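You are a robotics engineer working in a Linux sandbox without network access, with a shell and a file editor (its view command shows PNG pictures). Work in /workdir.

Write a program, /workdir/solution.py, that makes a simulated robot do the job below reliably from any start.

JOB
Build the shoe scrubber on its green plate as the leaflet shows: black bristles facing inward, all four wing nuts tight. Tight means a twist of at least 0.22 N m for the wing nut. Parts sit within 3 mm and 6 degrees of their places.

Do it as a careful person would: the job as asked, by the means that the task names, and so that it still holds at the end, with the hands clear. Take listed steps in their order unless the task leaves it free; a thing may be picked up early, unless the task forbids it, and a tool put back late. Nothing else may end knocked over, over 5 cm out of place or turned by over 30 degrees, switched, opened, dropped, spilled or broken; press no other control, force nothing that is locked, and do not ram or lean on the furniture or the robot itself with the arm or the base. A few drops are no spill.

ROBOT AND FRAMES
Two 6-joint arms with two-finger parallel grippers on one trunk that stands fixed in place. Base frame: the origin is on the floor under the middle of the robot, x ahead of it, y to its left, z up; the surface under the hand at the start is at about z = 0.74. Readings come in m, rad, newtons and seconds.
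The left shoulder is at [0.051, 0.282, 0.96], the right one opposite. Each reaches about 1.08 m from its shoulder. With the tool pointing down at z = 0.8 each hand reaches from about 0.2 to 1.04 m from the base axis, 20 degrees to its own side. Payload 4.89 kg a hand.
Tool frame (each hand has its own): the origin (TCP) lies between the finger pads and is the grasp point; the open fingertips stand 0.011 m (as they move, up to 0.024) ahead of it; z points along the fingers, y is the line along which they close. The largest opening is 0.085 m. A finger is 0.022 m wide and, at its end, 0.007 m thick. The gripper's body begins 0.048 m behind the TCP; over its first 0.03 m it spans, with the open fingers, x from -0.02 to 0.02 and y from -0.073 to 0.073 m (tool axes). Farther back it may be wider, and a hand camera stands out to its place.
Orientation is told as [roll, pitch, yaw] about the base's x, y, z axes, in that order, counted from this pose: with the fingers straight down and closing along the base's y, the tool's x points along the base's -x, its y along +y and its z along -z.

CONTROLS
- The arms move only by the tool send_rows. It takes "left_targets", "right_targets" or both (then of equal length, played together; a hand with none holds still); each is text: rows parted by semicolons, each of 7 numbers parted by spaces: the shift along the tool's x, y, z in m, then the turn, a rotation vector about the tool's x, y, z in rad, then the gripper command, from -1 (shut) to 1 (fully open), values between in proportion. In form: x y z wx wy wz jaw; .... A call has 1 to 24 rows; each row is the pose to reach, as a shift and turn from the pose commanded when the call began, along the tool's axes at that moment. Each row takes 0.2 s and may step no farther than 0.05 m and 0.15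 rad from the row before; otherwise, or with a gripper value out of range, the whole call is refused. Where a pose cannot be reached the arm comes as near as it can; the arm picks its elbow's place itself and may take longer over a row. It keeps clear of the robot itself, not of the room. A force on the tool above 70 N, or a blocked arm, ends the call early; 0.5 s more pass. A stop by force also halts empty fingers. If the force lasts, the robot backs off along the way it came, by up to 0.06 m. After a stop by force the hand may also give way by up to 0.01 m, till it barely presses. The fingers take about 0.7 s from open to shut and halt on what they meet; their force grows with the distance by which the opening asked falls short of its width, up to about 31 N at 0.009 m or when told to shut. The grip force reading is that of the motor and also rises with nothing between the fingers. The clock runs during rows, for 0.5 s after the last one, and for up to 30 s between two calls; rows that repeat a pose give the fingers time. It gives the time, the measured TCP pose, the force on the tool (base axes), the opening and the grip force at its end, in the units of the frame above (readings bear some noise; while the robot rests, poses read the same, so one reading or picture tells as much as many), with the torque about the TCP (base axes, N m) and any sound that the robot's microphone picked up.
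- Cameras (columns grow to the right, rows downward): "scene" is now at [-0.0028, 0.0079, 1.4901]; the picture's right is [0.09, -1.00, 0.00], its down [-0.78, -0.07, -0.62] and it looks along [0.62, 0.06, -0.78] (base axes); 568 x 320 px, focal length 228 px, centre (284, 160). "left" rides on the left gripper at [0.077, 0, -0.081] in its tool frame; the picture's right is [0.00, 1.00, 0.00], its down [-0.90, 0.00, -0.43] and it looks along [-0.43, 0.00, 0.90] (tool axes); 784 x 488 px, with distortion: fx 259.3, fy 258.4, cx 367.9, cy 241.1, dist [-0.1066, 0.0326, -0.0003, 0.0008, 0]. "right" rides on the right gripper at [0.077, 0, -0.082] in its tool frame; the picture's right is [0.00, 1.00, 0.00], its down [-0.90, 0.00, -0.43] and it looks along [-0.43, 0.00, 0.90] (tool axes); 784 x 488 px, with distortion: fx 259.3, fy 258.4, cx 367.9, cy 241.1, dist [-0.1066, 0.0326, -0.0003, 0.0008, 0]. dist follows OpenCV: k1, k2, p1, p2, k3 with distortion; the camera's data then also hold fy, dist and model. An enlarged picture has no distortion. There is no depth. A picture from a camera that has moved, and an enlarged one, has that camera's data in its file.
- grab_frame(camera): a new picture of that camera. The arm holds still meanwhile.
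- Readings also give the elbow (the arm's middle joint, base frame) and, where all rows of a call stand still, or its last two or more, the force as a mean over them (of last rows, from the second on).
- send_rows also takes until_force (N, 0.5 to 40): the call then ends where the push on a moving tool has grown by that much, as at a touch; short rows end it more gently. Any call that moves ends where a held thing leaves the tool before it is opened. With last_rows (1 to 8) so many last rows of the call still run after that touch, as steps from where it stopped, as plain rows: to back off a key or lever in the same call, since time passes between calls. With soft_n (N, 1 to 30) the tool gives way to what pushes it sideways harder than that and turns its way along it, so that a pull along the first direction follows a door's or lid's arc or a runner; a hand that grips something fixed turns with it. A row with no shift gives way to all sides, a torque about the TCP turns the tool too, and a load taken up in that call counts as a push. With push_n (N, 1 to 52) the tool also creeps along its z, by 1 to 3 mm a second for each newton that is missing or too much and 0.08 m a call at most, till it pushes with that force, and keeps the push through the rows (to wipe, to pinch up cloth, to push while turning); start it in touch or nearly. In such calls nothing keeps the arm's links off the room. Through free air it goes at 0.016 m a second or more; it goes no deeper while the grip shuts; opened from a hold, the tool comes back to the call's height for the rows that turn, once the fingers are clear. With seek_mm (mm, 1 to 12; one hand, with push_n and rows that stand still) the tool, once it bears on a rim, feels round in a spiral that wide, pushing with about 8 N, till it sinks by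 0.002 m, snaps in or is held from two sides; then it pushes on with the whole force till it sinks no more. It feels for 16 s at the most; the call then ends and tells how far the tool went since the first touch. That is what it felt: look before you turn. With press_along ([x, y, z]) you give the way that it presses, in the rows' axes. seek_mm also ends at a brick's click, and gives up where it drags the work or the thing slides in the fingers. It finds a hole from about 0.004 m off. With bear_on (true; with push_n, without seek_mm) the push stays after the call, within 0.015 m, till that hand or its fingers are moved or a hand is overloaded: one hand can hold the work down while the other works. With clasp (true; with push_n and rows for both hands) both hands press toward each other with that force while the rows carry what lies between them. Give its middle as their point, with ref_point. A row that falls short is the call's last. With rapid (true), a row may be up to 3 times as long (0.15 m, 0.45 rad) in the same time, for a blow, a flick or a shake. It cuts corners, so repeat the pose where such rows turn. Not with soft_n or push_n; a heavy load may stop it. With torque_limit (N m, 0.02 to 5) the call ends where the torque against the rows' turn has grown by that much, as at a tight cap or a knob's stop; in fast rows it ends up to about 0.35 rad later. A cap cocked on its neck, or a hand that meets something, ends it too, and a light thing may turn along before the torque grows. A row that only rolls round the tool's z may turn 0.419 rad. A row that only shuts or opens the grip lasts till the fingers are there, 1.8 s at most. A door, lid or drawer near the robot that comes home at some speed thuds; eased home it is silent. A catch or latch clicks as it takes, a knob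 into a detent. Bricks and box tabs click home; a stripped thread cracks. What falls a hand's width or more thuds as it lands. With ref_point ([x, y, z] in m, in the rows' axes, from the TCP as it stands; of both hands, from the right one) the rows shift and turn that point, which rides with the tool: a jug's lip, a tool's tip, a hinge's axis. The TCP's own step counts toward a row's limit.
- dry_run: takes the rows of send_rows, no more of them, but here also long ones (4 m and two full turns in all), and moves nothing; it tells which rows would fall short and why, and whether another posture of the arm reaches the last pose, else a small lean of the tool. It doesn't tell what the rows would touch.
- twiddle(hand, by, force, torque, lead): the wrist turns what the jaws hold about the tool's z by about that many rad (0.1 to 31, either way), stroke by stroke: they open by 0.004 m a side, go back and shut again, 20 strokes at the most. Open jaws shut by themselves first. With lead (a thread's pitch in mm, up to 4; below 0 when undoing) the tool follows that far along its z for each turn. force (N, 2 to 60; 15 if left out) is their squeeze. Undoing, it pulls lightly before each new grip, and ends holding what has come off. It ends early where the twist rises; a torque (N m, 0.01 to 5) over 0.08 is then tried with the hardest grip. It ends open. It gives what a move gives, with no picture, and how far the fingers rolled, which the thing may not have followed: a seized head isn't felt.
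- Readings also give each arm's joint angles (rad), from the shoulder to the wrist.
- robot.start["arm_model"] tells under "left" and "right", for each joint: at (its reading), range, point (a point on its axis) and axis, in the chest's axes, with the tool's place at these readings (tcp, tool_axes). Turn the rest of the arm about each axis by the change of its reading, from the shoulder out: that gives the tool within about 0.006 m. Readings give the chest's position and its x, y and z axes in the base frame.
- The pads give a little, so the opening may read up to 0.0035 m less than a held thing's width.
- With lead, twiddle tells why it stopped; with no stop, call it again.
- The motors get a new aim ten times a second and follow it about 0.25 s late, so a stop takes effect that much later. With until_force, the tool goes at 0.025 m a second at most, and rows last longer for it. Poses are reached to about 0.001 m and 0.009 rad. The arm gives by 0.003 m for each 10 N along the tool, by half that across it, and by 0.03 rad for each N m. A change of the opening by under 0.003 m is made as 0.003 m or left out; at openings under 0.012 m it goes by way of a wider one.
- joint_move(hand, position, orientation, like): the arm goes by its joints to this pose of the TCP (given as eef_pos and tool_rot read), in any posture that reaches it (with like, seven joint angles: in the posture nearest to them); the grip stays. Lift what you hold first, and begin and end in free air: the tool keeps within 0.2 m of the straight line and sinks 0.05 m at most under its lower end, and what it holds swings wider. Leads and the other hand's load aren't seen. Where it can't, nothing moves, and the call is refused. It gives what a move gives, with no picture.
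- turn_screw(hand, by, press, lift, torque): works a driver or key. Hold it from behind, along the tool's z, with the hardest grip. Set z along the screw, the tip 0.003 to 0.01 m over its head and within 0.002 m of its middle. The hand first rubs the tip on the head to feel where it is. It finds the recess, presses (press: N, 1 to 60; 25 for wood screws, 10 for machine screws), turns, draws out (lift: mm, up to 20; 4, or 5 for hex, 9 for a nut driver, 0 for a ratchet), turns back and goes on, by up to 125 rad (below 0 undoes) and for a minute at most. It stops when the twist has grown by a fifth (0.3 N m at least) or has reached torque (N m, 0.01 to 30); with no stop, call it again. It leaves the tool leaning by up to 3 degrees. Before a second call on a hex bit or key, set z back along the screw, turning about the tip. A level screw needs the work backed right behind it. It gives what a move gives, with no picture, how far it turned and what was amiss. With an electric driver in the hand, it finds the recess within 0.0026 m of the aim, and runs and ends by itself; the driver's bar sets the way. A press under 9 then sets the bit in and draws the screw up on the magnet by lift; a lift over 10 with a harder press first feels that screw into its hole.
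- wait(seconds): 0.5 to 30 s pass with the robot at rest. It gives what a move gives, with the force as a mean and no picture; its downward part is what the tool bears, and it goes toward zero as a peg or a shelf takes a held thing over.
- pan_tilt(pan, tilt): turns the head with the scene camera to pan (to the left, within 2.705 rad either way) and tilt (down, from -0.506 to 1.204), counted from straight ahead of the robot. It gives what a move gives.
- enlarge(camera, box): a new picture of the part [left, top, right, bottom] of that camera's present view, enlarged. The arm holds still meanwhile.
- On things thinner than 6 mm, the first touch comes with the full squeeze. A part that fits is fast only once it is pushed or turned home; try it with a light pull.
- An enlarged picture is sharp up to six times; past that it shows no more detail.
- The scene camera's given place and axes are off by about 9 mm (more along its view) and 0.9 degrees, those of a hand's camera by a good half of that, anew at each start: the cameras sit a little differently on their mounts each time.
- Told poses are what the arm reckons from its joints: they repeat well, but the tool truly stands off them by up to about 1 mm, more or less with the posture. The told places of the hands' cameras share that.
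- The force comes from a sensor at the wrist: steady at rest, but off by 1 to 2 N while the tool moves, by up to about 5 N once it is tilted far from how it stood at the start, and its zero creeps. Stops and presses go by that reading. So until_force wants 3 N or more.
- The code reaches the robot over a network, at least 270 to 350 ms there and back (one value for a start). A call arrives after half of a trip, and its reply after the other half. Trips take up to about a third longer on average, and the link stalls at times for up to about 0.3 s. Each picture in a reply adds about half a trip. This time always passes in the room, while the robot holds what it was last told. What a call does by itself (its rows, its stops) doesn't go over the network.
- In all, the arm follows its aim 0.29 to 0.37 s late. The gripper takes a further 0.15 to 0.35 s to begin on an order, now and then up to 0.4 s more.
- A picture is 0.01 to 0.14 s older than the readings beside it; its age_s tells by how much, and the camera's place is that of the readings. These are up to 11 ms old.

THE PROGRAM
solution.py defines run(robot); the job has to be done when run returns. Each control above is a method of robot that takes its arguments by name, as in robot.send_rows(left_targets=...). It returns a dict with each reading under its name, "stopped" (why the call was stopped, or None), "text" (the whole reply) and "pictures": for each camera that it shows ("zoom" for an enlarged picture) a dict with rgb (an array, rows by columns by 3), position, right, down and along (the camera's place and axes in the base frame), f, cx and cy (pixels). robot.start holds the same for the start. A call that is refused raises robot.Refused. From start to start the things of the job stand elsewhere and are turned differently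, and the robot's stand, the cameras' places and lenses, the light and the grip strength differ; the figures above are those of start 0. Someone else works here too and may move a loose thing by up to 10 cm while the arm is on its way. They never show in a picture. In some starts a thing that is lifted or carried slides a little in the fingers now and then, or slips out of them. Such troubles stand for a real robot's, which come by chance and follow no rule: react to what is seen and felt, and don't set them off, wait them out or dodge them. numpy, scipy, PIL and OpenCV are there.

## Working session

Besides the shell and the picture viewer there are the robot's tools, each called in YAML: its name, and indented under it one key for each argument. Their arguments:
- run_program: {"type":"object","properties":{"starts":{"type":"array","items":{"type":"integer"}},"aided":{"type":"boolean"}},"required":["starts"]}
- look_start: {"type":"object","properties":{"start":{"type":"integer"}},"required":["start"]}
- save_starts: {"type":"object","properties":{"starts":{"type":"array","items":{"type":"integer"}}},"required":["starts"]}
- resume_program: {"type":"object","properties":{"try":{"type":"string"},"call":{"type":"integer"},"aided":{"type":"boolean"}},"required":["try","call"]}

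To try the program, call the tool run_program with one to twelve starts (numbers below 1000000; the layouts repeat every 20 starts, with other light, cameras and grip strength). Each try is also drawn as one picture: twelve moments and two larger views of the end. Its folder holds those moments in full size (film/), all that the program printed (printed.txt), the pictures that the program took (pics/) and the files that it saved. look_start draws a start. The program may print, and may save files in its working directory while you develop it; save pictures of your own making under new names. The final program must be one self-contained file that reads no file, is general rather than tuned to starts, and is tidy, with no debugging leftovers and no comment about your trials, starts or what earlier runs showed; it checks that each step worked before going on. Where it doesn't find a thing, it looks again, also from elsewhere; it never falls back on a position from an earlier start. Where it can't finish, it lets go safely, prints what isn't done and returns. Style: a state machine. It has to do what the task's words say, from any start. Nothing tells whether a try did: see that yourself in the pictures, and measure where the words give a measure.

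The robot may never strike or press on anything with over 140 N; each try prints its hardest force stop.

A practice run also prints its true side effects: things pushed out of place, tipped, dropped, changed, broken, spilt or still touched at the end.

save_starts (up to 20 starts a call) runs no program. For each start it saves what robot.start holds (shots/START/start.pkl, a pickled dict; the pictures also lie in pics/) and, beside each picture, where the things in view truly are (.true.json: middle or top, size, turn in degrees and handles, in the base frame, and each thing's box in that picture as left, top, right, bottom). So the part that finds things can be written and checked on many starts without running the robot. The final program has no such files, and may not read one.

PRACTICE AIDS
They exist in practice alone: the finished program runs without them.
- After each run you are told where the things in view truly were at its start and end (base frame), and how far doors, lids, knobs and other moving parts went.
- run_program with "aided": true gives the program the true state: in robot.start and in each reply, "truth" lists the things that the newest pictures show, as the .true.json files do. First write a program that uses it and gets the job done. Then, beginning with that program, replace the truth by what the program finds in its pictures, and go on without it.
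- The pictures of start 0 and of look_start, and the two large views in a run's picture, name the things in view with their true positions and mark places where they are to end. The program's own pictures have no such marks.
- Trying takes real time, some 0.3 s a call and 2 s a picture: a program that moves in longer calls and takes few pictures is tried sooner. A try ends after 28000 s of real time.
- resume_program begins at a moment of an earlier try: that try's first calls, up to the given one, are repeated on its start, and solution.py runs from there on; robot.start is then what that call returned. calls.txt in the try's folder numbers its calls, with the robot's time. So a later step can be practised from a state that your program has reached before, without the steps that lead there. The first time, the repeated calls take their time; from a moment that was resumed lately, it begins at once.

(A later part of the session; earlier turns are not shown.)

```bash
cd /workdir; cat dev/p5_job.py
```

```text
# ---------------------------------------------------------------- the job

CALIBRATION_VIEWS = [(0, -0.15, 0), (0, -0.15, 1.4), (-0.4, -0.1, 0), (0, -0.55, 0), (0, -0.15, -1.4), (0.25, -0.25, 0)]
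SURVEY_VIEWS = [(-0.38, 0.12), (-0.11, 0.12), (-0.11, 0.36), (-0.38, 0.36)]
SURVEY_NUDGES = [(0, 0), (-0.05, 0.05), (0.06, -0.04), (0.02, 0.1)]
SEARCH_ORDER = ('side brush', 'red brush', 'wing nut', 'sleeve', 'scraper bar')
SEAT_NUDGES = np.array([(0, 0, 0), (0, 0, 0), (1.3, 0, 0), (-1.3, 0, 0), (0, 1.3, 0), (0, -1.3, 0)]) * MM
# How far above its seat a part may seem to stop and still be down; a nut stops where its thread begins.
PROUD = {'red brush': 0.0035, 'scraper bar': 0.006, 'sleeve': 0.006, 'side brush': 0.006, 'wing nut': 0.0105}
TIGHT = 0.42        # N m at the wrist: the twist asked for, the thread's drag and a margin
NOTHING = 1.5 * MM      # shut jaws that read less hold nothing
MOST_TROUBLES, MOST_PICKS, MOST_STROKES = 30, 70, 24


class Job:
    """The state machine: each state is a method that returns the next one, or None at the end."""

    def __init__(self, robot):
        self.robot = robot
        self.arms = [Arm(robot, 'left'), Arm(robot, 'right')]
        self.head = Camera(robot, 'scene')
        self.steps = leaflet_steps()
        self.seats = [seat for step in self.steps for seat in step]
        self.bench = self.plate = self.overview = None
        self.arm = self.thing = self.grip = self.lean = self.seat = self.goal = None
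        self.uncalibrated = list(self.arms)
        self.surveys = self.troubles = self.picks = 0
        self.put_aside = self.stale = False
        self.chance = np.random.default_rng(0)

    def run(self):
        state = self.locate
        while state:
            try:
                state = state()
            except (Trouble, self.robot.Refused) as trouble:
                print('%s: %s' % (state.__name__, trouble))
                self.troubles += 1
                state = self.recover if self.troubles < MOST_TROUBLES + 4 else self.finish

    # ------------------------------------------------------------ what is known

    @property
    def spent(self):
        return self.troubles >= MOST_TROUBLES or self.picks >= MOST_PICKS

    @property
    def open_seats(self):
        """The empty seats of the leaflet's first unfinished step."""
        return next((seats for step in self.steps if (seats := [seat for seat in step if not seat.thing])), [])

    @property
    def built(self):
        return [seat.thing for seat in self.seats if seat.thing]

    @property
    def loose(self):
        return [thing for thing in self.bench.things if thing.kind in GRIPS and thing not in self.built]

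    def others(self, thing):
        return [other for other in self.bench.things if other is not thing]

    def seat_of(self, thing, proud=0.0025):
        return next((seat for seat in self.open_seats if seat.takes(thing, self.plate.pose, proud)), None)

    def build_in(self, thing, seat):
        thing.pose = min(seat.poses(self.plate.pose), key=lambda home: gap(home, thing.pose)[1])
        seat.thing = thing
        print('%s built in' % thing.kind)

    def move_plate(self, pose):
        change = pose @ inverse(self.plate.pose)
        for thing in [self.plate, *self.built]:
            thing.pose = change @ thing.pose

    def measure_held(self, arm):
        """Finds how the part sits in the hand; tells whether the picture made that clear."""
        if arm.width < NOTHING:
            raise Trouble('the %s has slipped out of the jaws' % arm.held.kind)
        shape, grip = arm.held.shape, arm.grip
        shot = arm.shoot(apply(arm.pose @ arm.in_hand, shape.corners), 0.012)
        shot.screens.pop()
        axes = arm.pose @ shift(grip.point)
        slid = twist(shift(-grip.point) @ arm.in_hand @ grip.pose @ shift(grip.point))
        pose = axes @ untwist(slid * (1, 0, 1, 0, 1, 0)) @ shift(-grip.point) @ inverse(grip.pose)      # flat to the pads
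        sway = (0.012, 0.1, 0.015)
        best, share = fit(shape, pose, [shot], (0.001, 0.0005, 0.004, *sway), axes)
        if share < 0.7:
            for down, along, swing in grid([0, 0.005, 0.01, 0.015, 0.02], [0, 0.003, -0.003, 0.006, -0.006], [0, 0.12, -0.12]):
                start = shift(along * axes[:3, 0] - down * Z) @ about(axes[:3, 3], swing * axes[:3, 1]) @ pose
                found = fit(shape, start, [shot], (0.003, 0.0005, 0.004, *sway), axes)
                best, share = found if found[1] > share + 0.03 else (best, share)
        risen = (best @ inverse(pose) @ axes - axes)[2, 3]
        if risen > -0.002:      # it has not slid down, so its depth is better known from the pick
            best = fit(shape, shift(-risen * Z) @ best, [shot], (0.001, 0.0005, 0.0003, *sway), axes)[0]
        if share > 0.45:
            arm.in_hand = inverse(arm.pose) @ best
        return share > 0.45

    # ------------------------------------------------------------ plans

    def outlets(self, arm, kind):
        """Where a hand can take a part of this kind: (price, state, poses of the part), the cheapest first."""
        shape, seats = SHAPES[kind], [seat for seat in self.open_seats if seat.kind == kind]
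        found = [(0, self.insert, [pose for seat in seats for pose in seat.poses(self.plate.pose)])]
        places = self.bench.free_places(3)
        if kind not in SMALL:
            middle = shift(*places[0][:2], TABLE + 0.17) @ turn(arm.side * PI / 4 * X)
            found.append((26, self.hand_over, [middle @ same for same in ALIKE[kind]]))
        for k, rest in enumerate(RESTS[kind]):
            yaws = np.arange(12) * PI / 6 if k == 0 else np.array([0, PI]) + PI / 2 * (kind in SMALL)
            poses = np.array([resting(kind, turn(yaw * Z) @ rest, place, TABLE) for place in places for yaw in yaws])
            found.append((60 + 8 * k if k else 24, self.set_down, poses[self.bench.bare_under(shape, poses)]))
        return sorted((outlet for outlet in found if len(outlet[2]) and (outlet[1] == self.set_down or not self.put_aside)),
                      key=lambda outlet: outlet[0])

    def onward(self, arm, kind, grip, in_hand, outlets, limit=np.inf):
        """The cheapest way on for a part in this grip: price, state and the part's pose."""
        best = limit, None, None
        for price, state, poses in outlets:
            if price < best[0] and state != (self.hand_over if grip in GRIPS[kind] else self.insert):
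                prices = price + self.bench.rate(arm, np.array(poses) @ inverse(in_hand), grip.width, slack=0.002)
                best = (prices.min(), state, poses[prices.argmin()]) if prices.min() < best[0] else best
        return best if best[1] else (np.inf, None, None)

    def best_pick(self, thing):
        """The cheapest way to take up a part and bring it on: price, arm, grip, the part's like pose and a lean.

        The more often the part has given trouble, the more readily a dearer way is tried.
        """
        kind, options = thing.kind, []
        leans = [0] if kind in SMALL else [0, 0.15, -0.15, 0.3, -0.3]
        ways = [(same, lean) for same in ALIKE[kind] for lean in leans]
        for grip in GRIPS[kind] + ([] if self.seat_of(thing, PROUD[kind]) else SPARE_GRIPS[kind]):
            tilted = {lean: grip.pose @ about(grip.point, lean * X) for lean in leans}
            poses = np.array([thing.pose @ same @ tilted[lean] for same, lean in ways])
            for arm in self.arms:
                prices = (self.bench.rate(arm, poses, grip.width, thing) + [50 * abs(lean) for _, lean in ways]
                          + self.chance.uniform(0, 4 * thing.failures))
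                options.append((grip.price + prices.min(), arm, grip, *ways[prices.argmin()]))
        outlets = {arm: self.outlets(arm, kind) for arm in self.arms}
        best = (np.inf,)
        for price, arm, grip, same, lean in sorted(options, key=lambda option: option[0]):
            if price < best[0]:
                price += self.onward(arm, kind, grip, inverse(grip.pose), outlets[arm], best[0] - price)[0]
                best = (price, arm, grip, thing.pose @ same, lean) if price < best[0] else best
        return best

    # ------------------------------------------------------------ states: getting to know the bench

    def locate(self):
        """Finds the plate and the room with the head's camera."""
        for arm in self.arms:
            arm.line(arm.park)
        for pan in (0, 0.5, -0.5):
            self.robot.pan_tilt(pan=pan + 0.03 * self.troubles, tilt=0.9)
            self.overview = Shot(self.robot.grab_frame(camera='scene')['pictures']['scene'], self.head)
            patch = green_patch(self.overview, TABLE + PLATE_TOP * MM)
            if patch and 0.17 < patch[1].min() and patch[1].max() < 0.33:
                self.plate = Thing('plate', shift(*patch[0], TABLE) @ turn(patch[2] * Z))
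                self.head.learn_table(self.overview, self.plate.pose)
                self.bench = Bench(self.arms, Room([self.overview], self.plate.pose), self.plate)
                self.uncalibrated = list(self.arms)
                return self.calibrate
        raise Trouble('the green plate is not in sight')

    def calibrate(self):
        """Finds a hand camera's true place from six views of the plate, and ties its frame to the plate."""
        arm, shots, plate = self.uncalibrated[0], [], self.plate.pose
        arm.camera.fix, arm.camera.bias = np.eye(4), np.eye(4)
        arm.set_jaws(0)
        fingers, tool = arm.shoot(apply(arm.pose, SEAM), 0.022), arm.pose
        for roll, pitch, yaw in CALIBRATION_VIEWS:
            rotation = turn((roll * arm.side, pitch, 0)) @ turn(yaw * arm.side * Z) @ DOWN
            if not self.bench.view_from(arm, plate[:3, 3] + 0.04 * Z, 0.29, rotation, 0.12):
                continue
            if not shots:
                plate = rough_plate(arm.shoot(plate[:3, 3] + grid([-0.15, 0.15], [-0.15, 0.15], [0]), 0))
            shots.append(arm.shoot(apply(plate, MARKS), 0.018))
        plate, misfit = calibrate(arm.camera, shots, plate, fingers, tool) if len(shots) > 3 else (plate, np.inf)
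        if misfit > 0.7 * MM:
            raise Trouble('the views of the plate do not agree')
        if arm is self.arms[0]:
            self.head.bias = shift(*(plate[:2, 3] - self.plate.pose[:2, 3]), 0) @ self.head.bias
            self.plate.pose = frame(plate[:3, :3], (*plate[:2, 3], TABLE))
        if np.linalg.norm((self.plate.pose - plate)[:2, 3]) > 0.005:
            raise Trouble('the hands see the plate in different places')
        arm.camera.bias = shift((self.plate.pose - plate)[:3, 3])
        self.uncalibrated.pop(0)
        return self.calibrate if self.uncalibrated else self.survey

    def survey(self):
        """Looks over the whole table, each time from other places, and finds what is not yet built in."""
        bench, shots = self.bench, []
        nudge = SURVEY_NUDGES[self.surveys % len(SURVEY_NUDGES)]
        self.surveys += 1
        for arm in self.arms:
            for ahead, aside in np.add(SURVEY_VIEWS, nudge):
                target = np.array([bench.room.foot + ahead, self.plate.pose[1, 3] + arm.side * aside, TABLE])
                if bench.view_from(arm, target, 0.4, DOWN, 0.12):
                    shots.append(arm.shoot(target + grid([-0.17, 0.19], [-0.22, 0.22], [0]), 0))
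                    if arm.camera.table_colour is None:
                        arm.camera.learn_table(shots[-1], self.plate.pose)
        if self.surveys == 1:
            bench.room = Room([*shots, self.overview], self.plate.pose)
        self.find_plate(shots)
        self.find_parts(shots)
        bench.shunned, self.stale, self.thing = [], False, None
        return self.choose

    def find_plate(self, shots):
        doubt = (0.002, 0.002, 1e-5, 1e-5, 1e-5, 0.01)
        pose, share = fit(self.plate.shape, self.plate.pose, shots, doubt, screens=screens_of(self.built))
        if share < 0.4:
            plates = find_boards('plate', shots)
            if not plates:
                raise Trouble('the plate is not to be seen')
            pose = min((plates[0].pose @ same for same in HALF_TURNS), key=lambda new: gap(new, pose)[1])
        self.move_plate(pose)

    def find_parts(self, shots):
        """Keeps the parts that are still where they were, and looks for the rest."""
        known = [self.plate, *find_boards('tray', shots), *self.built]
        known += [thing for thing in self.loose if not thing.doubted and still_there(thing, shots, self.others(thing))]
        for seat in self.open_seats if self.picks else ():
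            known += find_on_posts(seat, self.plate.pose, shots, known)
        for kind in SEARCH_ORDER:
            wanted = sum(seat.kind == kind for seat in self.seats) - sum(thing.kind == kind for thing in known)
            known += find(kind, shots, known, self.bench.room.holds, wanted) if wanted > 0 else []
        self.bench.things = known

    # ------------------------------------------------------------ states: fetching a part

    def choose(self):
        """Takes on the part for the leaflet's next step that is easiest to get at."""
        if not self.open_seats or self.spent:
            return self.finish
        if self.stale:
            return self.survey
        kind, self.put_aside = self.open_seats[0].kind, False
        things = [thing for thing in self.loose if thing.kind == kind]
        if not things:
            raise Trouble('no %s is in sight' % kind)
        plans = [(self.best_pick(thing), thing) for thing in ([self.thing] if self.thing in things else things)]
        plan, self.thing = min(plans, key=lambda pair: min(pair[0][0], 200) + 10 * pair[1].failures)
        self.arm = plan[1] if np.isfinite(plan[0]) else self.arms[int(self.thing.middle[1] < 0)]
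        return self.inspect

    def inspect(self):
        """Looks at the part closely from two sides, and plans the grip."""
        arm, thing, shots = self.arm, self.thing, []
        for yaw in (-0.8, 0.8):
            if self.bench.view_from(arm, thing.middle, 0.17 + thing.shape.radius, turn(yaw * Z) @ DOWN, 0.4):
                shots.append(arm.shoot(thing.corners, 0.03))
        pose, quality = examine(thing, shots, self.others(thing))
        if quality < 0.5:
            thing.doubted = True
            raise Trouble('the %s is not where it was' % thing.kind)
        thing.pose = pose
        if thing.kind != 'wing nut' and self.seat_of(thing):
            self.build_in(thing, self.seat_of(thing))
            return self.choose
        plan = self.best_pick(thing)
        if np.isinf(plan[0]):
            return self.shove
        self.arm, self.grip, thing.pose, self.lean = plan[1:]
        return self.pick

    def shove(self):
        """Pushes a part that the jaws can't get round out into the open."""
        thing = self.thing
        self.picks += 1
        ways = [(price + self.chance.uniform(0, 4 * thing.failures), arm, start, end)
                for arm in self.arms for price, start, end in self.bench.shoves(arm, thing) if np.isfinite(price)]
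        if not ways:
            raise Trouble('there is no room to get at the %s' % thing.kind)
        _, arm, start, end = min(ways, key=lambda way: way[0])
        self.arm = arm
        arm.set_jaws(LEAST_OPENING)
        self.bench.travel(arm, start)
        arm.feel(end, force=8)
        thing.pose = shift((arm.pose - start)[:3, 3] * 0.9) @ thing.pose
        thing.failures += 1
        arm.line(shift(0.04 * Z) @ arm.aim)
        return self.inspect

    def pick(self):
        """Checks from just above that the part is still there, then takes it."""
        arm, thing, grip, bench = self.arm, self.thing, self.grip, self.bench
        self.picks += 1
        hold = grip.pose @ about(grip.point, self.lean * X)
        up = upward(thing.pose @ hold)
        above = shift(0.05 * up) @ thing.pose @ hold
        opening = bench.opening_for(thing.pose @ hold, grip.width + 0.02 * abs(self.lean), thing)
        wide = np.isfinite(bench.hand_price(above[None], FULL_OPENING, 0, None)[0])
        arm.set_jaws(FULL_OPENING if wide else opening)
        bench.travel(arm, above)
        pose, quality = settle(thing.kind, thing.pose, [arm.shoot(thing.corners, 0.01)],
                               screens_of(self.others(thing)), (0.0015, 0.0015, 0.0004, 0.01, 0.01, 0.02))
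        if quality < 0.45 or gap(pose, thing.pose)[0] > 0.004:
            raise Trouble('the %s has moved' % thing.kind)
        thing.pose, tool = pose, pose @ hold
        arm.set_jaws(opening)
        if arm.feel(shift(0.04 * up) @ tool, tool) and (arm.pose - tool)[2, 3] > 0.002:
            raise Trouble('the fingers met something on the way to the %s' % thing.kind)
        self.take(arm, thing, grip)
        bench.things.remove(thing)
        self.seat = self.seat_of(thing, PROUD[thing.kind])
        if self.seat and grip in GRIPS['wing nut']:
            return self.tighten
        if arm.feel(shift(0.015 * Z) @ arm.aim, force=12):
            raise Trouble('the %s does not come up' % thing.kind)
        return self.carry

    def take(self, arm, thing, grip):
        """Shuts the jaws on a part, which centres it and turns it flat to the pads."""
        arm.set_jaws(0)
        if not max(grip.width - 0.005, 0.4 * grip.width) < arm.width < grip.width + 0.003:
            arm.set_jaws(grip.width + SLACKS[-2])
            raise Trouble('the jaws did not shut on the %s as they should' % thing.kind)
        off = apply(inverse(arm.pose) @ thing.pose @ grip.pose, grip.point) - grip.point
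        arm.held, arm.grip, arm.in_hand = thing, grip, shift(off * (1, 0, 1)) @ inverse(grip.pose)

    def carry(self):
        """Decides where the part in the hand goes."""
        arm, kind = self.arm, self.arm.held.kind
        _, state, self.goal = self.onward(arm, kind, arm.grip, arm.in_hand, self.outlets(arm, kind))
        if not state:
            self.bench.shunned += self.bench.free_places(3)
            raise Trouble('there is no place for the %s' % kind)
        return state

    def release(self, arm):
        """Counts the part in the hand among the things on the table again."""
        arm.held.pose = arm.pose @ arm.in_hand
        self.bench.things.append(arm.held)
        arm.held = None

    def let_go(self, arm):
        """Opens the jaws as far as there is room and draws the hand up."""
        arm.set_jaws(self.bench.opening_for(arm.pose, arm.grip.width))
        self.release(arm)
        arm.line(shift(0.04 * upward(arm.pose)) @ arm.aim)

    def set_down(self):
        """Puts the part on the bare table, to be taken anew."""
        arm = self.arm
        self.bench.shunned.append(self.goal[:3, 3])
        self.bench.travel(arm, overhead(arm, self.goal @ inverse(arm.in_hand)))
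        doubt = 0.008 if self.measure_held(arm) else 0.03
        tool = self.goal @ inverse(arm.in_hand)
        arm.line(at_height(tool, arm.aim[2, 3] - 0.01))
        if not arm.feel(shift(-0.012 * Z) @ tool) or (arm.pose - tool)[2, 3] > doubt or arm.width < NOTHING:
            raise Trouble('the %s did not meet the table' % arm.held.kind)
        self.bench.shunned.pop()
        self.let_go(arm)
        return self.choose

    def hand_over(self):
        """The other hand takes a tipped part by its upright grip."""
        giver, thing, bench = self.arm, self.arm.held, self.bench
        taker = bench.other(giver)
        bench.travel(giver, self.goal @ inverse(giver.in_hand))
        self.measure_held(giver)
        thing.pose, outlets = giver.pose @ giver.in_hand, self.outlets(taker, thing.kind)
        options = [(grip.price + bench.rate(taker, (pose @ grip.pose)[None], grip.width)[0]
                    + self.onward(taker, thing.kind, grip, inverse(grip.pose), outlets)[0], grip, pose)
                   for grip in GRIPS[thing.kind] for pose in [thing.pose @ same for same in ALIKE[thing.kind]]
                   if np.linalg.norm(apply(pose @ grip.pose, grip.point) - apply(giver.pose, giver.grip.point)) > 0.07]
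        price, grip, thing.pose = min(options, key=lambda option: option[0], default=(np.inf, None, thing.pose))
        if np.isinf(price):
            raise Trouble('the other hand cannot take the %s' % thing.kind)
        bench.travel(taker, thing.pose @ grip.pose @ shift(-0.06 * Z), alone=False)
        taker.set_jaws(FULL_OPENING)
        thing.pose, share = fit(thing.shape, thing.pose, [taker.shoot(thing.corners, 0.01)], (0.0015,) * 3 + (0.02,) * 3,
                                screens=[(gripper_outline(round(giver.width / MM)), giver.pose)])
        if share < 0.4:
            raise Trouble('the other hand does not see the %s' % thing.kind)
        taker.set_jaws(grip.width + SLACKS[0])
        if taker.feel(thing.pose @ grip.pose @ shift(-0.04 * Z), thing.pose @ grip.pose):
            raise Trouble('the other hand met something')
        self.take(taker, thing, grip)
        giver.held, self.arm = None, taker
        giver.set_jaws(giver.grip.width + SLACKS[0])
        giver.line(giver.aim @ shift(-0.06 * Z))
        bench.park(giver)
        return self.carry

    # ------------------------------------------------------------ states: building in

    def sight(self, arm):
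        """From just over the seat, measures the part in the hand and the plate with the same camera."""
        plate, goal = self.plate, self.goal
        inward = goal[:3, 1] * np.copysign(0.03, goal[:3, 1] @ (plate.pose - goal)[:3, 3])
        self.bench.travel(arm, overhead(arm, shift(inward * (arm.held.kind not in SMALL)) @ goal @ inverse(arm.in_hand)))
        if not self.measure_held(arm):
            raise Trouble('the %s is not made out in the hand' % arm.held.kind)
        wide, screens = arm.shoot(plate.corners), screens_of(self.built)
        pose, share = fit(plate.shape, plate.pose, [wide], (0.002, 0.002, 0.0005, 1e-5, 1e-5, 0.01), screens=screens)
        if share < 0.35:
            raise Trouble('the plate is not where it was')
        posts = apply(pose, MARKS)
        away = np.linalg.norm((posts - (goal if arm.held.kind in SMALL else wide.pose)[:3, 3])[:, :2], axis=1)
        post = posts[np.argmin(away + ~wide.sees(posts + 0.2 * MM * Z, screens))]
        pose, _ = fit(plate.shape, pose, [arm.shoot([post, post - 0.012 * Z], 0.008)],
                      (0.0007, 0.0007, 0.0001, 1e-5, 1e-5, 1e-5), screens=screens, reaches=(1, 0.7, 0.5, 0.3, 0.3))
        self.goal = pose @ inverse(plate.pose) @ goal
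        self.move_plate(frame(pose[:3, :3], (*pose[:2, 3], TABLE)))

    def insert(self):
        """Lowers the part over its pins or studs, by feel; where it sticks, lifts it and tries a little aside."""
        arm, kind = self.arm, self.arm.held.kind
        self.seat = seat = min(self.open_seats, key=lambda seat: gap(self.plate.pose @ seat.pose, self.goal)[0])
        for nudge in SEAT_NUDGES:
            self.sight(arm)
            tool = self.goal @ inverse(arm.in_hand) @ shift(nudge)
            if self.bench.ease(arm, tool[None])[0] < 0:
                break
            arm.line(overhead(arm, tool))
            below = shift(-0.004 * Z) @ tool
            touched = arm.feel(*(shift(0, 0, seat.drop + k * MM) @ tool for k in range(3, -5, -1)), below)
            if kind in SMALL and (arm.pose - tool)[2, 3] > seat.drop - 0.004:
                arm.seek()
                below = frame(below[:3, :3], (*arm.pose[:2, 3], below[2, 3]))
            if PROUD[kind] < (arm.pose - tool)[2, 3] < seat.drop - 0.004 and arm.width > NOTHING:
                touched = arm.feel(below, force=8)
            down = touched and (arm.pose - tool)[2, 3] < PROUD[kind]
            if down and kind == 'wing nut' and arm.width > NOTHING:
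                return self.tighten
            if down or arm.width < NOTHING or arm.feel(overhead(arm, arm.aim), force=10):
                self.let_go(arm)
                return self.verify
        raise Trouble('the %s does not go home' % kind)

    def tighten(self):
        """Runs the nut down by half turns of the wrist, then turns it in small steps till it is tight."""
        arm = self.arm
        floor = (self.plate.pose @ self.seat.pose @ inverse(arm.in_hand))[2, 3]
        axis, zero = arm.pose[:2, 3], arm.torque[2]
        self.release(arm)
        for _ in range(MOST_STROKES):
            if arm.spin > 0.5:
                height = max(floor, arm.pose[2, 3])
                arm.set_jaws(0.05)
                arm.roll(-PI, 0.4)
                arm.aim, zero = arm.pose, arm.torque[2]
                arm.send([frame(arm.aim[:3, :3], (*axis, height))] * 2, [0.05, 0])
                if not 0.012 < arm.width < 0.024:
                    raise Trouble('the jaws have lost the wing nut')
            start = arm.pose
            stopped = arm.roll(PI / 2 - arm.spin, 0.25, push_n=4, torque_limit=0.15)
            axis = (start + arm.pose)[:2, 3] / 2
            for _ in range(10 if stopped else 0):
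                arm.roll(0.08, 0.05)
                if arm.torque[2] - zero > TIGHT:
                    self.thing.pose = self.plate.pose @ self.seat.pose
                    arm.set_jaws(0.05)
                    arm.aim = arm.pose
                    arm.line(shift(0.04 * Z) @ arm.aim)
                    return self.verify
        raise Trouble('the wing nut does not come tight')

    def verify(self):
        """Checks in a picture that the part sits as the leaflet shows."""
        arm, thing, shots = self.arm, self.thing, []
        spins = ALL_TURNS[:12] if thing.kind == 'wing nut' else ALL_TURNS[:1]
        for yaw in (0.8, -0.8):
            if self.bench.view_from(arm, thing.middle, 0.19 + thing.shape.radius, turn(yaw * Z) @ DOWN, 0.4):
                shots.append(arm.shoot(thing.corners, 0.03))
            pose, quality = max((settle(thing.kind, thing.pose @ spin, shots, screens_of(self.others(thing)),
                                        (0.002, 0.002, 0.002, 0.03, 0.03, 0.1)) for spin in spins),
                                key=lambda pair: pair[1])
            if quality > 0.45 and self.seat.takes(Thing(thing.kind, pose), self.plate.pose):
                thing.pose = pose
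                self.build_in(thing, self.seat)
                return self.choose
        raise Trouble('the %s is not home' % thing.kind)

    # ------------------------------------------------------------ states: trouble and the end

    def recover(self):
        """Brings the hands clear by feel, puts aside what they hold, and has everything looked at anew."""
        if self.uncalibrated:
            return self.finish if self.spent else self.locate
        self.stale = self.put_aside = True
        if self.thing:
            self.thing.failures += 1
        for arm in sorted(self.arms, key=lambda arm: bool(arm.held)):
            arm.send([arm.aim] * 3)
            if arm.width < NOTHING:
                arm.held = None
            if not arm.held and gap(arm.pose, arm.park)[0] > 0.02:
                if arm.opening == 0:
                    arm.set_jaws(arm.width + SLACKS[-2])
                arm.feel(arm.aim @ shift(-0.03 * Z), force=10)
            if arm.feel(overhead(arm, arm.aim), force=12) and arm.held:
                self.let_go(arm)
        return self.carry if self.arm and self.arm.held else self.choose

    def finish(self):
        """Lets go of anything still held, takes the hands away and tells how far the job has come."""
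        for arm in self.arms:
            with suppress(Trouble, self.robot.Refused):
                if arm.held:
                    arm.feel(shift((TABLE - arm.aim[2, 3]) * Z) @ arm.aim)
                    self.let_go(arm)
                if self.bench:
                    self.bench.park(arm)
        missing = [seat.kind for seat in self.seats if not seat.thing]
        print('Not done: ' + ', '.join(missing) if missing else 'The shoe scrubber is built.')


def run(robot):
    Job(robot).run()
```

```bash
cd /workdir; cat dev/p3_arm.py dev/p4_plan.py
```

```text
# ---------------------------------------------------------------- arms

FULL_OPENING = 0.0852
DRIFT = np.repeat([0.001, 0.006], 3)      # how unsure a stop leaves the commanded pose; a larger miss is lag
LINK_RADII = np.array([0.055, 0.055, 0.055, 0.045, 0.045, 0.07])


class Arm:
    """One arm with its gripper and camera."""

    def __init__(self, robot, name):
        self.robot, self.name = robot, name
        self.side = 1 if name == 'left' else -1
        self.camera = Camera(robot, name)
        self.read(robot.start)
        self.aim, self.opening = self.pose, FULL_OPENING
        self.held = self.grip = self.in_hand = None
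        self.park = shift(0.28, 0.41 * self.side, 1.1) @ DOWN
        self.mount = inverse(self.pose) @ told_pose(robot.start['pictures'][name])
        self.measure_links(robot.start['arm_model'][name], robot.start['chest position'])

    def measure_links(self, model, chest):
        point, axis = np.array(model['point']), np.array(model['axis'])
        wrist = point[5] + axis[5] * ((point[6] - point[5]) @ axis[5])
        self.base = point[0] + chest
        self.upper = np.linalg.norm(np.cross(point[3] - point[1], axis[1]))
        self.fore = np.linalg.norm(np.cross(point[4] - point[3], axis[1]))
        self.knuckle = abs((wrist - point[4]) @ axis[5])
        self.offset = (wrist - point[0]) @ axis[1]
        self.tool = np.linalg.norm(model['tcp'] - wrist)
        self.limits = np.array(model['range'])[[0, 1, 3, 4, 5, 6]]

    def read(self, reading):
        tilt = Rotation.from_euler('xyz', reading[self.name + '_tool_rot']).as_matrix()
        self.reading, self.told = reading, frame(tilt, reading[self.name + '_eef_pos']) @ DOWN

    @property
    def pose(self):
        return self.camera.bias @ self.told

    @property
    def width(self):
        return self.reading[self.name + '_width']

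    @property
    def force(self):
        return np.array(self.reading[self.name + '_ft_force'])

    @property
    def torque(self):
        return np.array(self.reading[self.name + '_torque'])

    @property
    def spin(self):
        """How far the wrist is rolled about the tool's z."""
        return -self.side * self.reading[self.name + '_joint angles'][6]

    def solve(self, poses):
        """Joint angles for a stack of poses, their room to the limits, and points along the arm."""
        place, tool_x, tool_z = poses[:, :3, 3], poses[:, :3, 0], poses[:, :3, 2]
        wrist = place - self.tool * tool_z
        out = wrist - self.base
        away = np.maximum(np.hypot(out[:, 0], out[:, 1]), abs(self.offset) + 1e-6)
        heading = np.arctan2(out[:, 1], out[:, 0]) - np.arcsin(self.offset / away)
        ahead = np.c_[np.cos(heading), np.sin(heading), np.zeros(len(poses))]
        across = np.cross(Z, ahead)
        link = unit(np.cross(tool_z, across))
        end = out - self.knuckle * link
        far, high = np.sum(end * ahead, 1), end[:, 2]
        cosine = (far ** 2 + high ** 2 - self.upper ** 2 - self.fore ** 2) / (2 * self.upper * self.fore)
        elbow = np.arccos(np.clip(cosine, -1, 1))
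        shoulder = np.arctan2(far, high) - np.arctan2(self.fore * np.sin(elbow),
                                                      self.upper + self.fore * np.cos(elbow))
        pitch = shoulder + elbow + PI / 2 - np.arctan2(np.sum(link * ahead, 1), link[:, 2])
        swing = PI / 2 + np.arcsin(np.clip(self.side * np.sum(tool_z * across, 1), -1, 1))
        roll = -self.side * np.arctan2(np.sum(np.cross(-link, tool_x) * tool_z, 1), np.sum(-link * tool_x, 1))
        joints = np.c_[-self.side * heading, shoulder, elbow, pitch, swing, roll]
        room = np.minimum(joints - self.limits[:, 0], self.limits[:, 1] - joints)
        room[:, 2] = np.minimum(elbow - 0.25, self.limits[2, 1] - elbow)
        room[:, 4] = 1.25 - np.abs(swing - PI / 2)
        first = wrist - self.knuckle * link
        bend = self.base + self.upper * (np.sin(shoulder)[:, None] * ahead + np.cos(shoulder)[:, None] * Z)
        second = first - self.offset * across
        points = np.stack([wrist, first, second, (3 * second + bend) / 4, (second + bend) / 2, bend], 1)
        return joints, room.min(1), points

    def attitude(self, joints):
        """The tool's rotation at these joint angles."""
        pan, shoulder, elbow, pitch, swing, roll = joints
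        return (turn(-self.side * pan * Z) @ turn((shoulder + elbow - pitch) * Y)
                @ turn(self.side * (swing - PI / 2) * X) @ DOWN @ turn(-self.side * roll * Z))[:3, :3]

    def between(self, start, goal, step=0.035):
        """Poses along a straight line; the wrist turns the way that its joints allow."""
        first, last = self.solve(np.array([start, goal]))[0]
        way = goal[:3, 3] - start[:3, 3]
        swing = np.abs(last - first)[[0, 4, 5]].sum() + abs((last - first) @ [0, 1, 1, -1, 0, 0])
        count = int(max(np.linalg.norm(way) / step, swing / 0.13 if gap(start, goal)[1] > 0.13 else 0)) + 1
        return [frame(self.attitude(first + (last - first) * k), start[:3, 3] + way * k)
                for k in np.arange(1, count) / count] + [goal]

    def rows(self, poses, openings):
        back, rows = inverse(self.aim), [np.zeros(7)]
        for pose, opening in zip(poses, openings):
            row = np.r_[twist(back @ pose), 2 * opening / FULL_OPENING - 1]
            if row[3:6] @ rows[-1][3:6] < -4:
                row[3:6] -= 2 * PI * unit(row[3:6])
            rows.append(row)
        return '; '.join(' '.join('%.5f' % v for v in row) for row in rows[1:])

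    def send(self, poses, openings=None, **options):
        """Plays the poses; returns why the robot stopped early, or None."""
        openings = [self.opening] * len(poses) if openings is None else openings
        for k in range(0, len(poses), 24):
            rows = self.rows(poses[k:k + 24], openings[k:k + 24])
            self.read(self.robot.send_rows(**{self.name + '_targets': rows}, **options))
            self.aim, self.opening = poses[k:k + 24][-1], openings[k:k + 24][-1]
            miss = twist(inverse(self.aim) @ self.pose)
            if self.reading['stopped'] or np.linalg.norm(miss[:3]) > 0.006 or np.linalg.norm(miss[3:]) > 0.04:
                self.aim = self.pose
                return self.reading['stopped'] or 'the arm fell short'
            self.aim = self.aim @ untwist(0.4 * np.clip(miss, -DRIFT, DRIFT))
        return None

    def follow(self, poses):
        """Goes through poses that should all be in free air."""
        stop = self.send(poses)
        if stop:
            raise Trouble(stop)

    def line(self, goal):
        self.follow(self.between(self.aim, goal))

    def feel(self, *goals, force=4):
        """Creeps through the goals; tells whether the hand met something first."""
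        poses = [pose for a, b in zip((self.aim, *goals), goals) for pose in self.between(a, b, 0.005)]
        return self.send(poses, until_force=force) is not None

    def seek(self):
        """Feels round in a small spiral till the held thing sinks over its post."""
        self.send([self.aim] * 2, push_n=8, seek_mm=3)
        self.aim = self.pose

    def roll(self, angle, step, **options):
        """Turns the wrist about the tool's z; tells whether it was stopped."""
        angles = np.linspace(0, angle, int(abs(angle) / step) + 2)[1:]
        return self.send([self.aim @ turn(a * Z) for a in angles], **options) is not None

    def set_jaws(self, opening):
        self.send([self.aim], [min(opening, FULL_OPENING)])

    def shoot(self, points, margin=0.006):
        """An enlarged picture that takes in these points; the fingers and what they hold screen part of it."""
        shot = self.camera.enlarge(self.pose @ self.mount, points, margin)
        self.told = shot.told @ inverse(self.mount)       # the arm may have settled since its last reading
        shot.screens = [(gripper_outline(round(self.width / MM)), self.pose)]
        shot.screens += [(self.held.shape, self.pose @ self.in_hand)] if self.held else []
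        return shot

    def viewpoint(self, target, distance, rotation, lean):
        """The tool pose whose camera sees the target clear of the fingers, from this distance."""
        way = rotation[:3, :3] @ (-np.sin(lean), 0, np.cos(lean))
        return frame(rotation[:3, :3], target - distance * way - rotation[:3, :3] @ self.mount[:3, 3])


# ---------------------------------------------------------------- room to move

def run_of(flags, axis, inside):
    """The ends of the stretch round a point of the axis in which the flags are mostly set."""
    gaps = axis[np.convolve(~flags, np.ones(3), 'same') > 2]
    return max(gaps[gaps < inside], default=axis[0]) + 0.006, min(gaps[gaps > inside], default=axis[-1]) - 0.006


class Room:
    """The table's edges, the walls on its left and behind it, and the leaflet that leans back under a shelf."""

    def __init__(self, shots, plate):
        x, y = plate[:2, 3]
        table, paper, board, green = np.nan_to_num(top_view(shots, ('table', 'paper', 'board', 'green'), TABLE))
        near, aside = np.abs(MAP_X - x + 0.05) < 0.28, np.abs(MAP_Y - y)
        self.right, self.left = run_of(table[near].mean(0) > 0.12, MAP_Y, y)
        self.front = run_of((table + green)[:, aside < 0.15].mean(1) > 0.3, MAP_X, x - 0.2)[0]
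        self.back = run_of(table[:, (aside > 0.33) & (aside < 0.53)].mean(1) > 0.15, MAP_X, x)[1]
        self.foot = run_of(paper[:, aside < 0.12].mean(1) < 0.3, MAP_X, x)[1]
        self.leaflet = run_of(table[np.abs(MAP_X - self.foot - 0.025) < 0.015].mean(0) < 0.5, MAP_Y, y)
        if self.left - self.right < 1.0 or self.back - self.front < 0.5 or self.foot > self.back:
            raise Trouble('the table and the leaflet are not made out')

    def holds(self, place):
        """Whether a part can lie here."""
        x, y = place[:2]
        return (self.front + 0.01 < x < self.back - 0.03 and self.right + 0.01 < y < self.left - 0.02
                and (x < self.foot or not self.leaflet[0] < y < self.leaflet[1]))

    def clears(self, points, radius):
        """Whether balls round the points (along the last but one axis) all keep off walls, shelf and leaflet."""
        x, y, z = np.moveaxis(points, -1, 0)
        beside = (y + radius < self.leaflet[0]) | (y - radius > self.leaflet[1]) | (z - radius > TABLE + 0.28)
        return np.all((y + radius < self.left - 0.005) & (x + radius < self.back)
                      & ((z + radius < TABLE + 0.6) | (x + radius < self.foot))
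                      & (beside | (x + 1.2 * radius < self.foot + 0.6 * (z - TABLE))), -1)


class Terrain:
    """The heights of the things on the table, on a millimetre grid, grown sideways by several margins."""
    ORIGIN, SIZE = np.array([0.1, -0.75]), np.array([1150, 1550])
    PRICES = np.array([np.inf, 6, 3, 1.5, 0.5, 0])      # for no room, and for 0, 2, 4, 8 and 16 mm

    def __init__(self, things):
        top = np.full(self.SIZE, TABLE, np.float32)
        for thing in things:
            low, high = (self.cells(ends) for ends in (thing.corners.min(0), thing.corners.max(0) + MM))
            places = grid(*map(np.arange, low, high), [0]) * MM + np.r_[self.ORIGIN + MM / 2, 0]
            patch = top[low[0]:high[0], low[1]:high[1]]
            patch[:] = np.maximum(patch, top_of([thing], places).reshape(patch.shape))
        self.levels = [top]
        for steps in (1, 1, 2, 4):
            self.levels.append(cv2.dilate(self.levels[-1], cv2.getStructuringElement(cv2.MORPH_ELLIPSE, (5, 5)),
                                          iterations=steps))

    def cells(self, points):
        return np.clip(((points[..., :2] - self.ORIGIN) / MM).astype(int), 0, self.SIZE - 1)

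    def headroom(self, points):
        """For each margin, the least height of the points (along the last but one axis) over the things."""
        cells = self.cells(points) @ (self.SIZE[1], 1)
        return np.array([np.min(points[..., 2] - level.ravel()[cells], -1) for level in self.levels])

    def free_radius(self, places, room):
        """How far the places are from things and from the table's edges."""
        away = cv2.distanceTransform(np.uint8(self.levels[0] < TABLE + MM), cv2.DIST_L2, 3) * MM
        cells, x, y = self.cells(places), places[..., 0], places[..., 1]
        return np.min([away[cells[..., 0], cells[..., 1]], x - room.front, room.foot - x,
                       room.left - 0.15 - y, y - room.right], 0)


@lru_cache(maxsize=None)
def hand_points(opening, width):
    """Points on the fingers, both as they open and as they grip (whole mm), and on the rest of the hand."""
    fingers = [prism.edges(3 * MM)[:, :3] for size in {opening, width} for prism in gripper(size)[0]]
    body = [rows[:, :3] for prism in gripper(opening)[1] for rows in (prism.edges(0.014), prism.faces(0.014))]
    return np.vstack(fingers), np.vstack(body)


def carried(poses, points):
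    """The points as each of a stack of poses carries them."""
    return np.float32(points) @ np.float32(poses[:, :3, :3]).transpose(0, 2, 1) + np.float32(poses[:, None, :3, 3])


# ---------------------------------------------------------------- grips and seats

class Grip:
    """A tool pose in a part's frame: the pads meet the part at a point that lies depth behind their tips."""

    def __init__(self, flip, point, width, price=0.0, pitch=0.0, side=np.eye(4), depth=6, aside=0):
        self.width, self.price = width * MM, price + abs(aside) / 20
        self.point = np.array([aside * MM, 0, fingertip(self.width) - depth * MM])
        self.pose = shift(np.array(point) * MM) @ side @ DOWN @ turn(pitch * Y) @ flip @ shift(-self.point)


HALF_TURNS = [np.eye(4), turn(PI * Z)]
ALL_TURNS = [turn(a * Z) for a in np.arange(24) * PI / 12]
PITCHES = [(flip, a) for flip in HALF_TURNS for a in (0, 0.3, -0.3, 0.55, -0.55)]
ROUND = [(flip, a) for flip in HALF_TURNS for a in np.radians(np.arange(-175, 180, 10))]
GRIPS = {
    'red brush': [Grip(f, (x, 0, 13 + 10 * abs(a)), 32, abs(x) / 15 + 6 * abs(a), a)
                  for x in (0, 25, -25) for f, a in PITCHES],
    'scraper bar': [Grip(f, (x, 0, 20), 4, abs(x) / 50 + 6 * abs(a), a) for x in (0, 25, -25) for f, a in PITCHES],
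    'side brush': [Grip(f, (x, 13.4, 14), 52.8, abs(x) / 15 + 6 * abs(a), a) for x in (0, 25, -25) for f, a in PITCHES],
    'sleeve': [Grip(f, (0, 0, 20), 19, 6 * abs(a), a) for f, a in PITCHES[:5]],
    'wing nut': [Grip(np.eye(4), (0, 0, 9), 15.4)],
}
# Grips that only serve to turn a part upright or to get it out of a tight spot.
SPARE_GRIPS = {
    'red brush': [Grip(f, (x, 0, 20), 40, 3 * abs(a), a, turn(PI / 2 * X)) for x in (52, -52) for f, a in PITCHES],
    'scraper bar': [Grip(f, (x, -3, 2), 4, 3 * abs(a), a, turn(PI / 2 * X)) for x in (63, -63) for f, a in PITCHES],
    'side brush': [Grip(f, (x, y, 15), 30, 3 * abs(a), a, turn(b * X))
                   for x in (55, -55) for f, a in PITCHES for y, b in ((0, PI / 2), (6, -PI / 2))],
    'sleeve': [Grip(f, (0, 0, 18), 19, 0, a, aside=d) for f, a in ROUND[9:27] for d in (0, 5, -5)]
    + [Grip(f, (0, y, 15), 30, 1 + y / 5, 0, turn(-PI / 2 * X)) for f in HALF_TURNS for y in (0, 7)],
    'wing nut': [Grip(f, (0, 0, 15), 38.6, 5 - depth, a, turn(PI / 2 * Z), depth, d)
                 for f, a in ROUND[:36] for depth, d in ((5, 0), (5, 5.5), (5, -5.5), (3, 0), (3, 5), (3, -5))]
    + [Grip(f, (0, 0, 15), 37.9, price, a, turn((PI / 2 + roll) * Z), depth, d * sign)
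       for f, a in ROUND[:36] for roll in NUT_ROLLS for sign in (1, -1)
       for price, depth, d in ((1, 5.8, 4.8), (3, 5.3, 5.3), (1, 6.4, 1), (3, 5.7, 1))],
}
ALIKE = {       # the turns that leave a part looking the same
    'red brush': HALF_TURNS, 'scraper bar': HALF_TURNS, 'wing nut': HALF_TURNS,
    'side brush': [np.eye(4), about((0, 0, 0.015), PI * Y)],
    'sleeve': [a @ b for a in ALL_TURNS for b in (np.eye(4), about((0, 0, 0.015), PI * Y))],
}


class Seat:
    """A part's place on the plate, and the height of the pins or studs that it goes over."""

    def __init__(self, kind, x, y, z, yaw=0.0, entry=STUD_TOP):
        self.kind, self.pose = kind, shift(np.array([x, y, z]) * MM) @ turn(yaw * Z)
        self.drop = (entry - z) * MM
        self.thing = None

    def poses(self, plate):
        turns = ALL_TURNS if self.kind in SMALL else ALIKE[self.kind]
        return [plate @ self.pose @ same for same in turns]

    def takes(self, thing, plate, proud=0.0025):
        """Whether the thing sits here as the leaflet shows, or no more than so much higher."""
        local = [inverse(plate @ self.pose) @ thing.pose @ same for same in ALIKE[self.kind]]
        return thing.kind == self.kind and any(
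            np.hypot(*pose[:2, 3]) < 0.003 and -0.003 < pose[2, 3] < proud and pose[2, 2] > np.cos(0.1)
            and (self.kind in SMALL or pose[0, 0] > np.cos(0.05)) for pose in local)


def leaflet_steps():
    return [[Seat('red brush', 0, 0, PLATE_TOP, PI / 2, PIN_TOP)],
            [Seat('red brush', x, 0, PLATE_TOP, PI / 2, PIN_TOP) for x in (-50, 50)],
            [Seat('scraper bar', 0, y, COLLAR_TOP) for y in (-83, 83)],
            [Seat('sleeve', x, y, 22) for x, y in STUDS],
            [Seat('side brush', x, 0, 52, np.sign(x) * PI / 2) for x in (-93, 93)],
            [Seat('wing nut', x, y, 82) for x, y in STUDS]]
```

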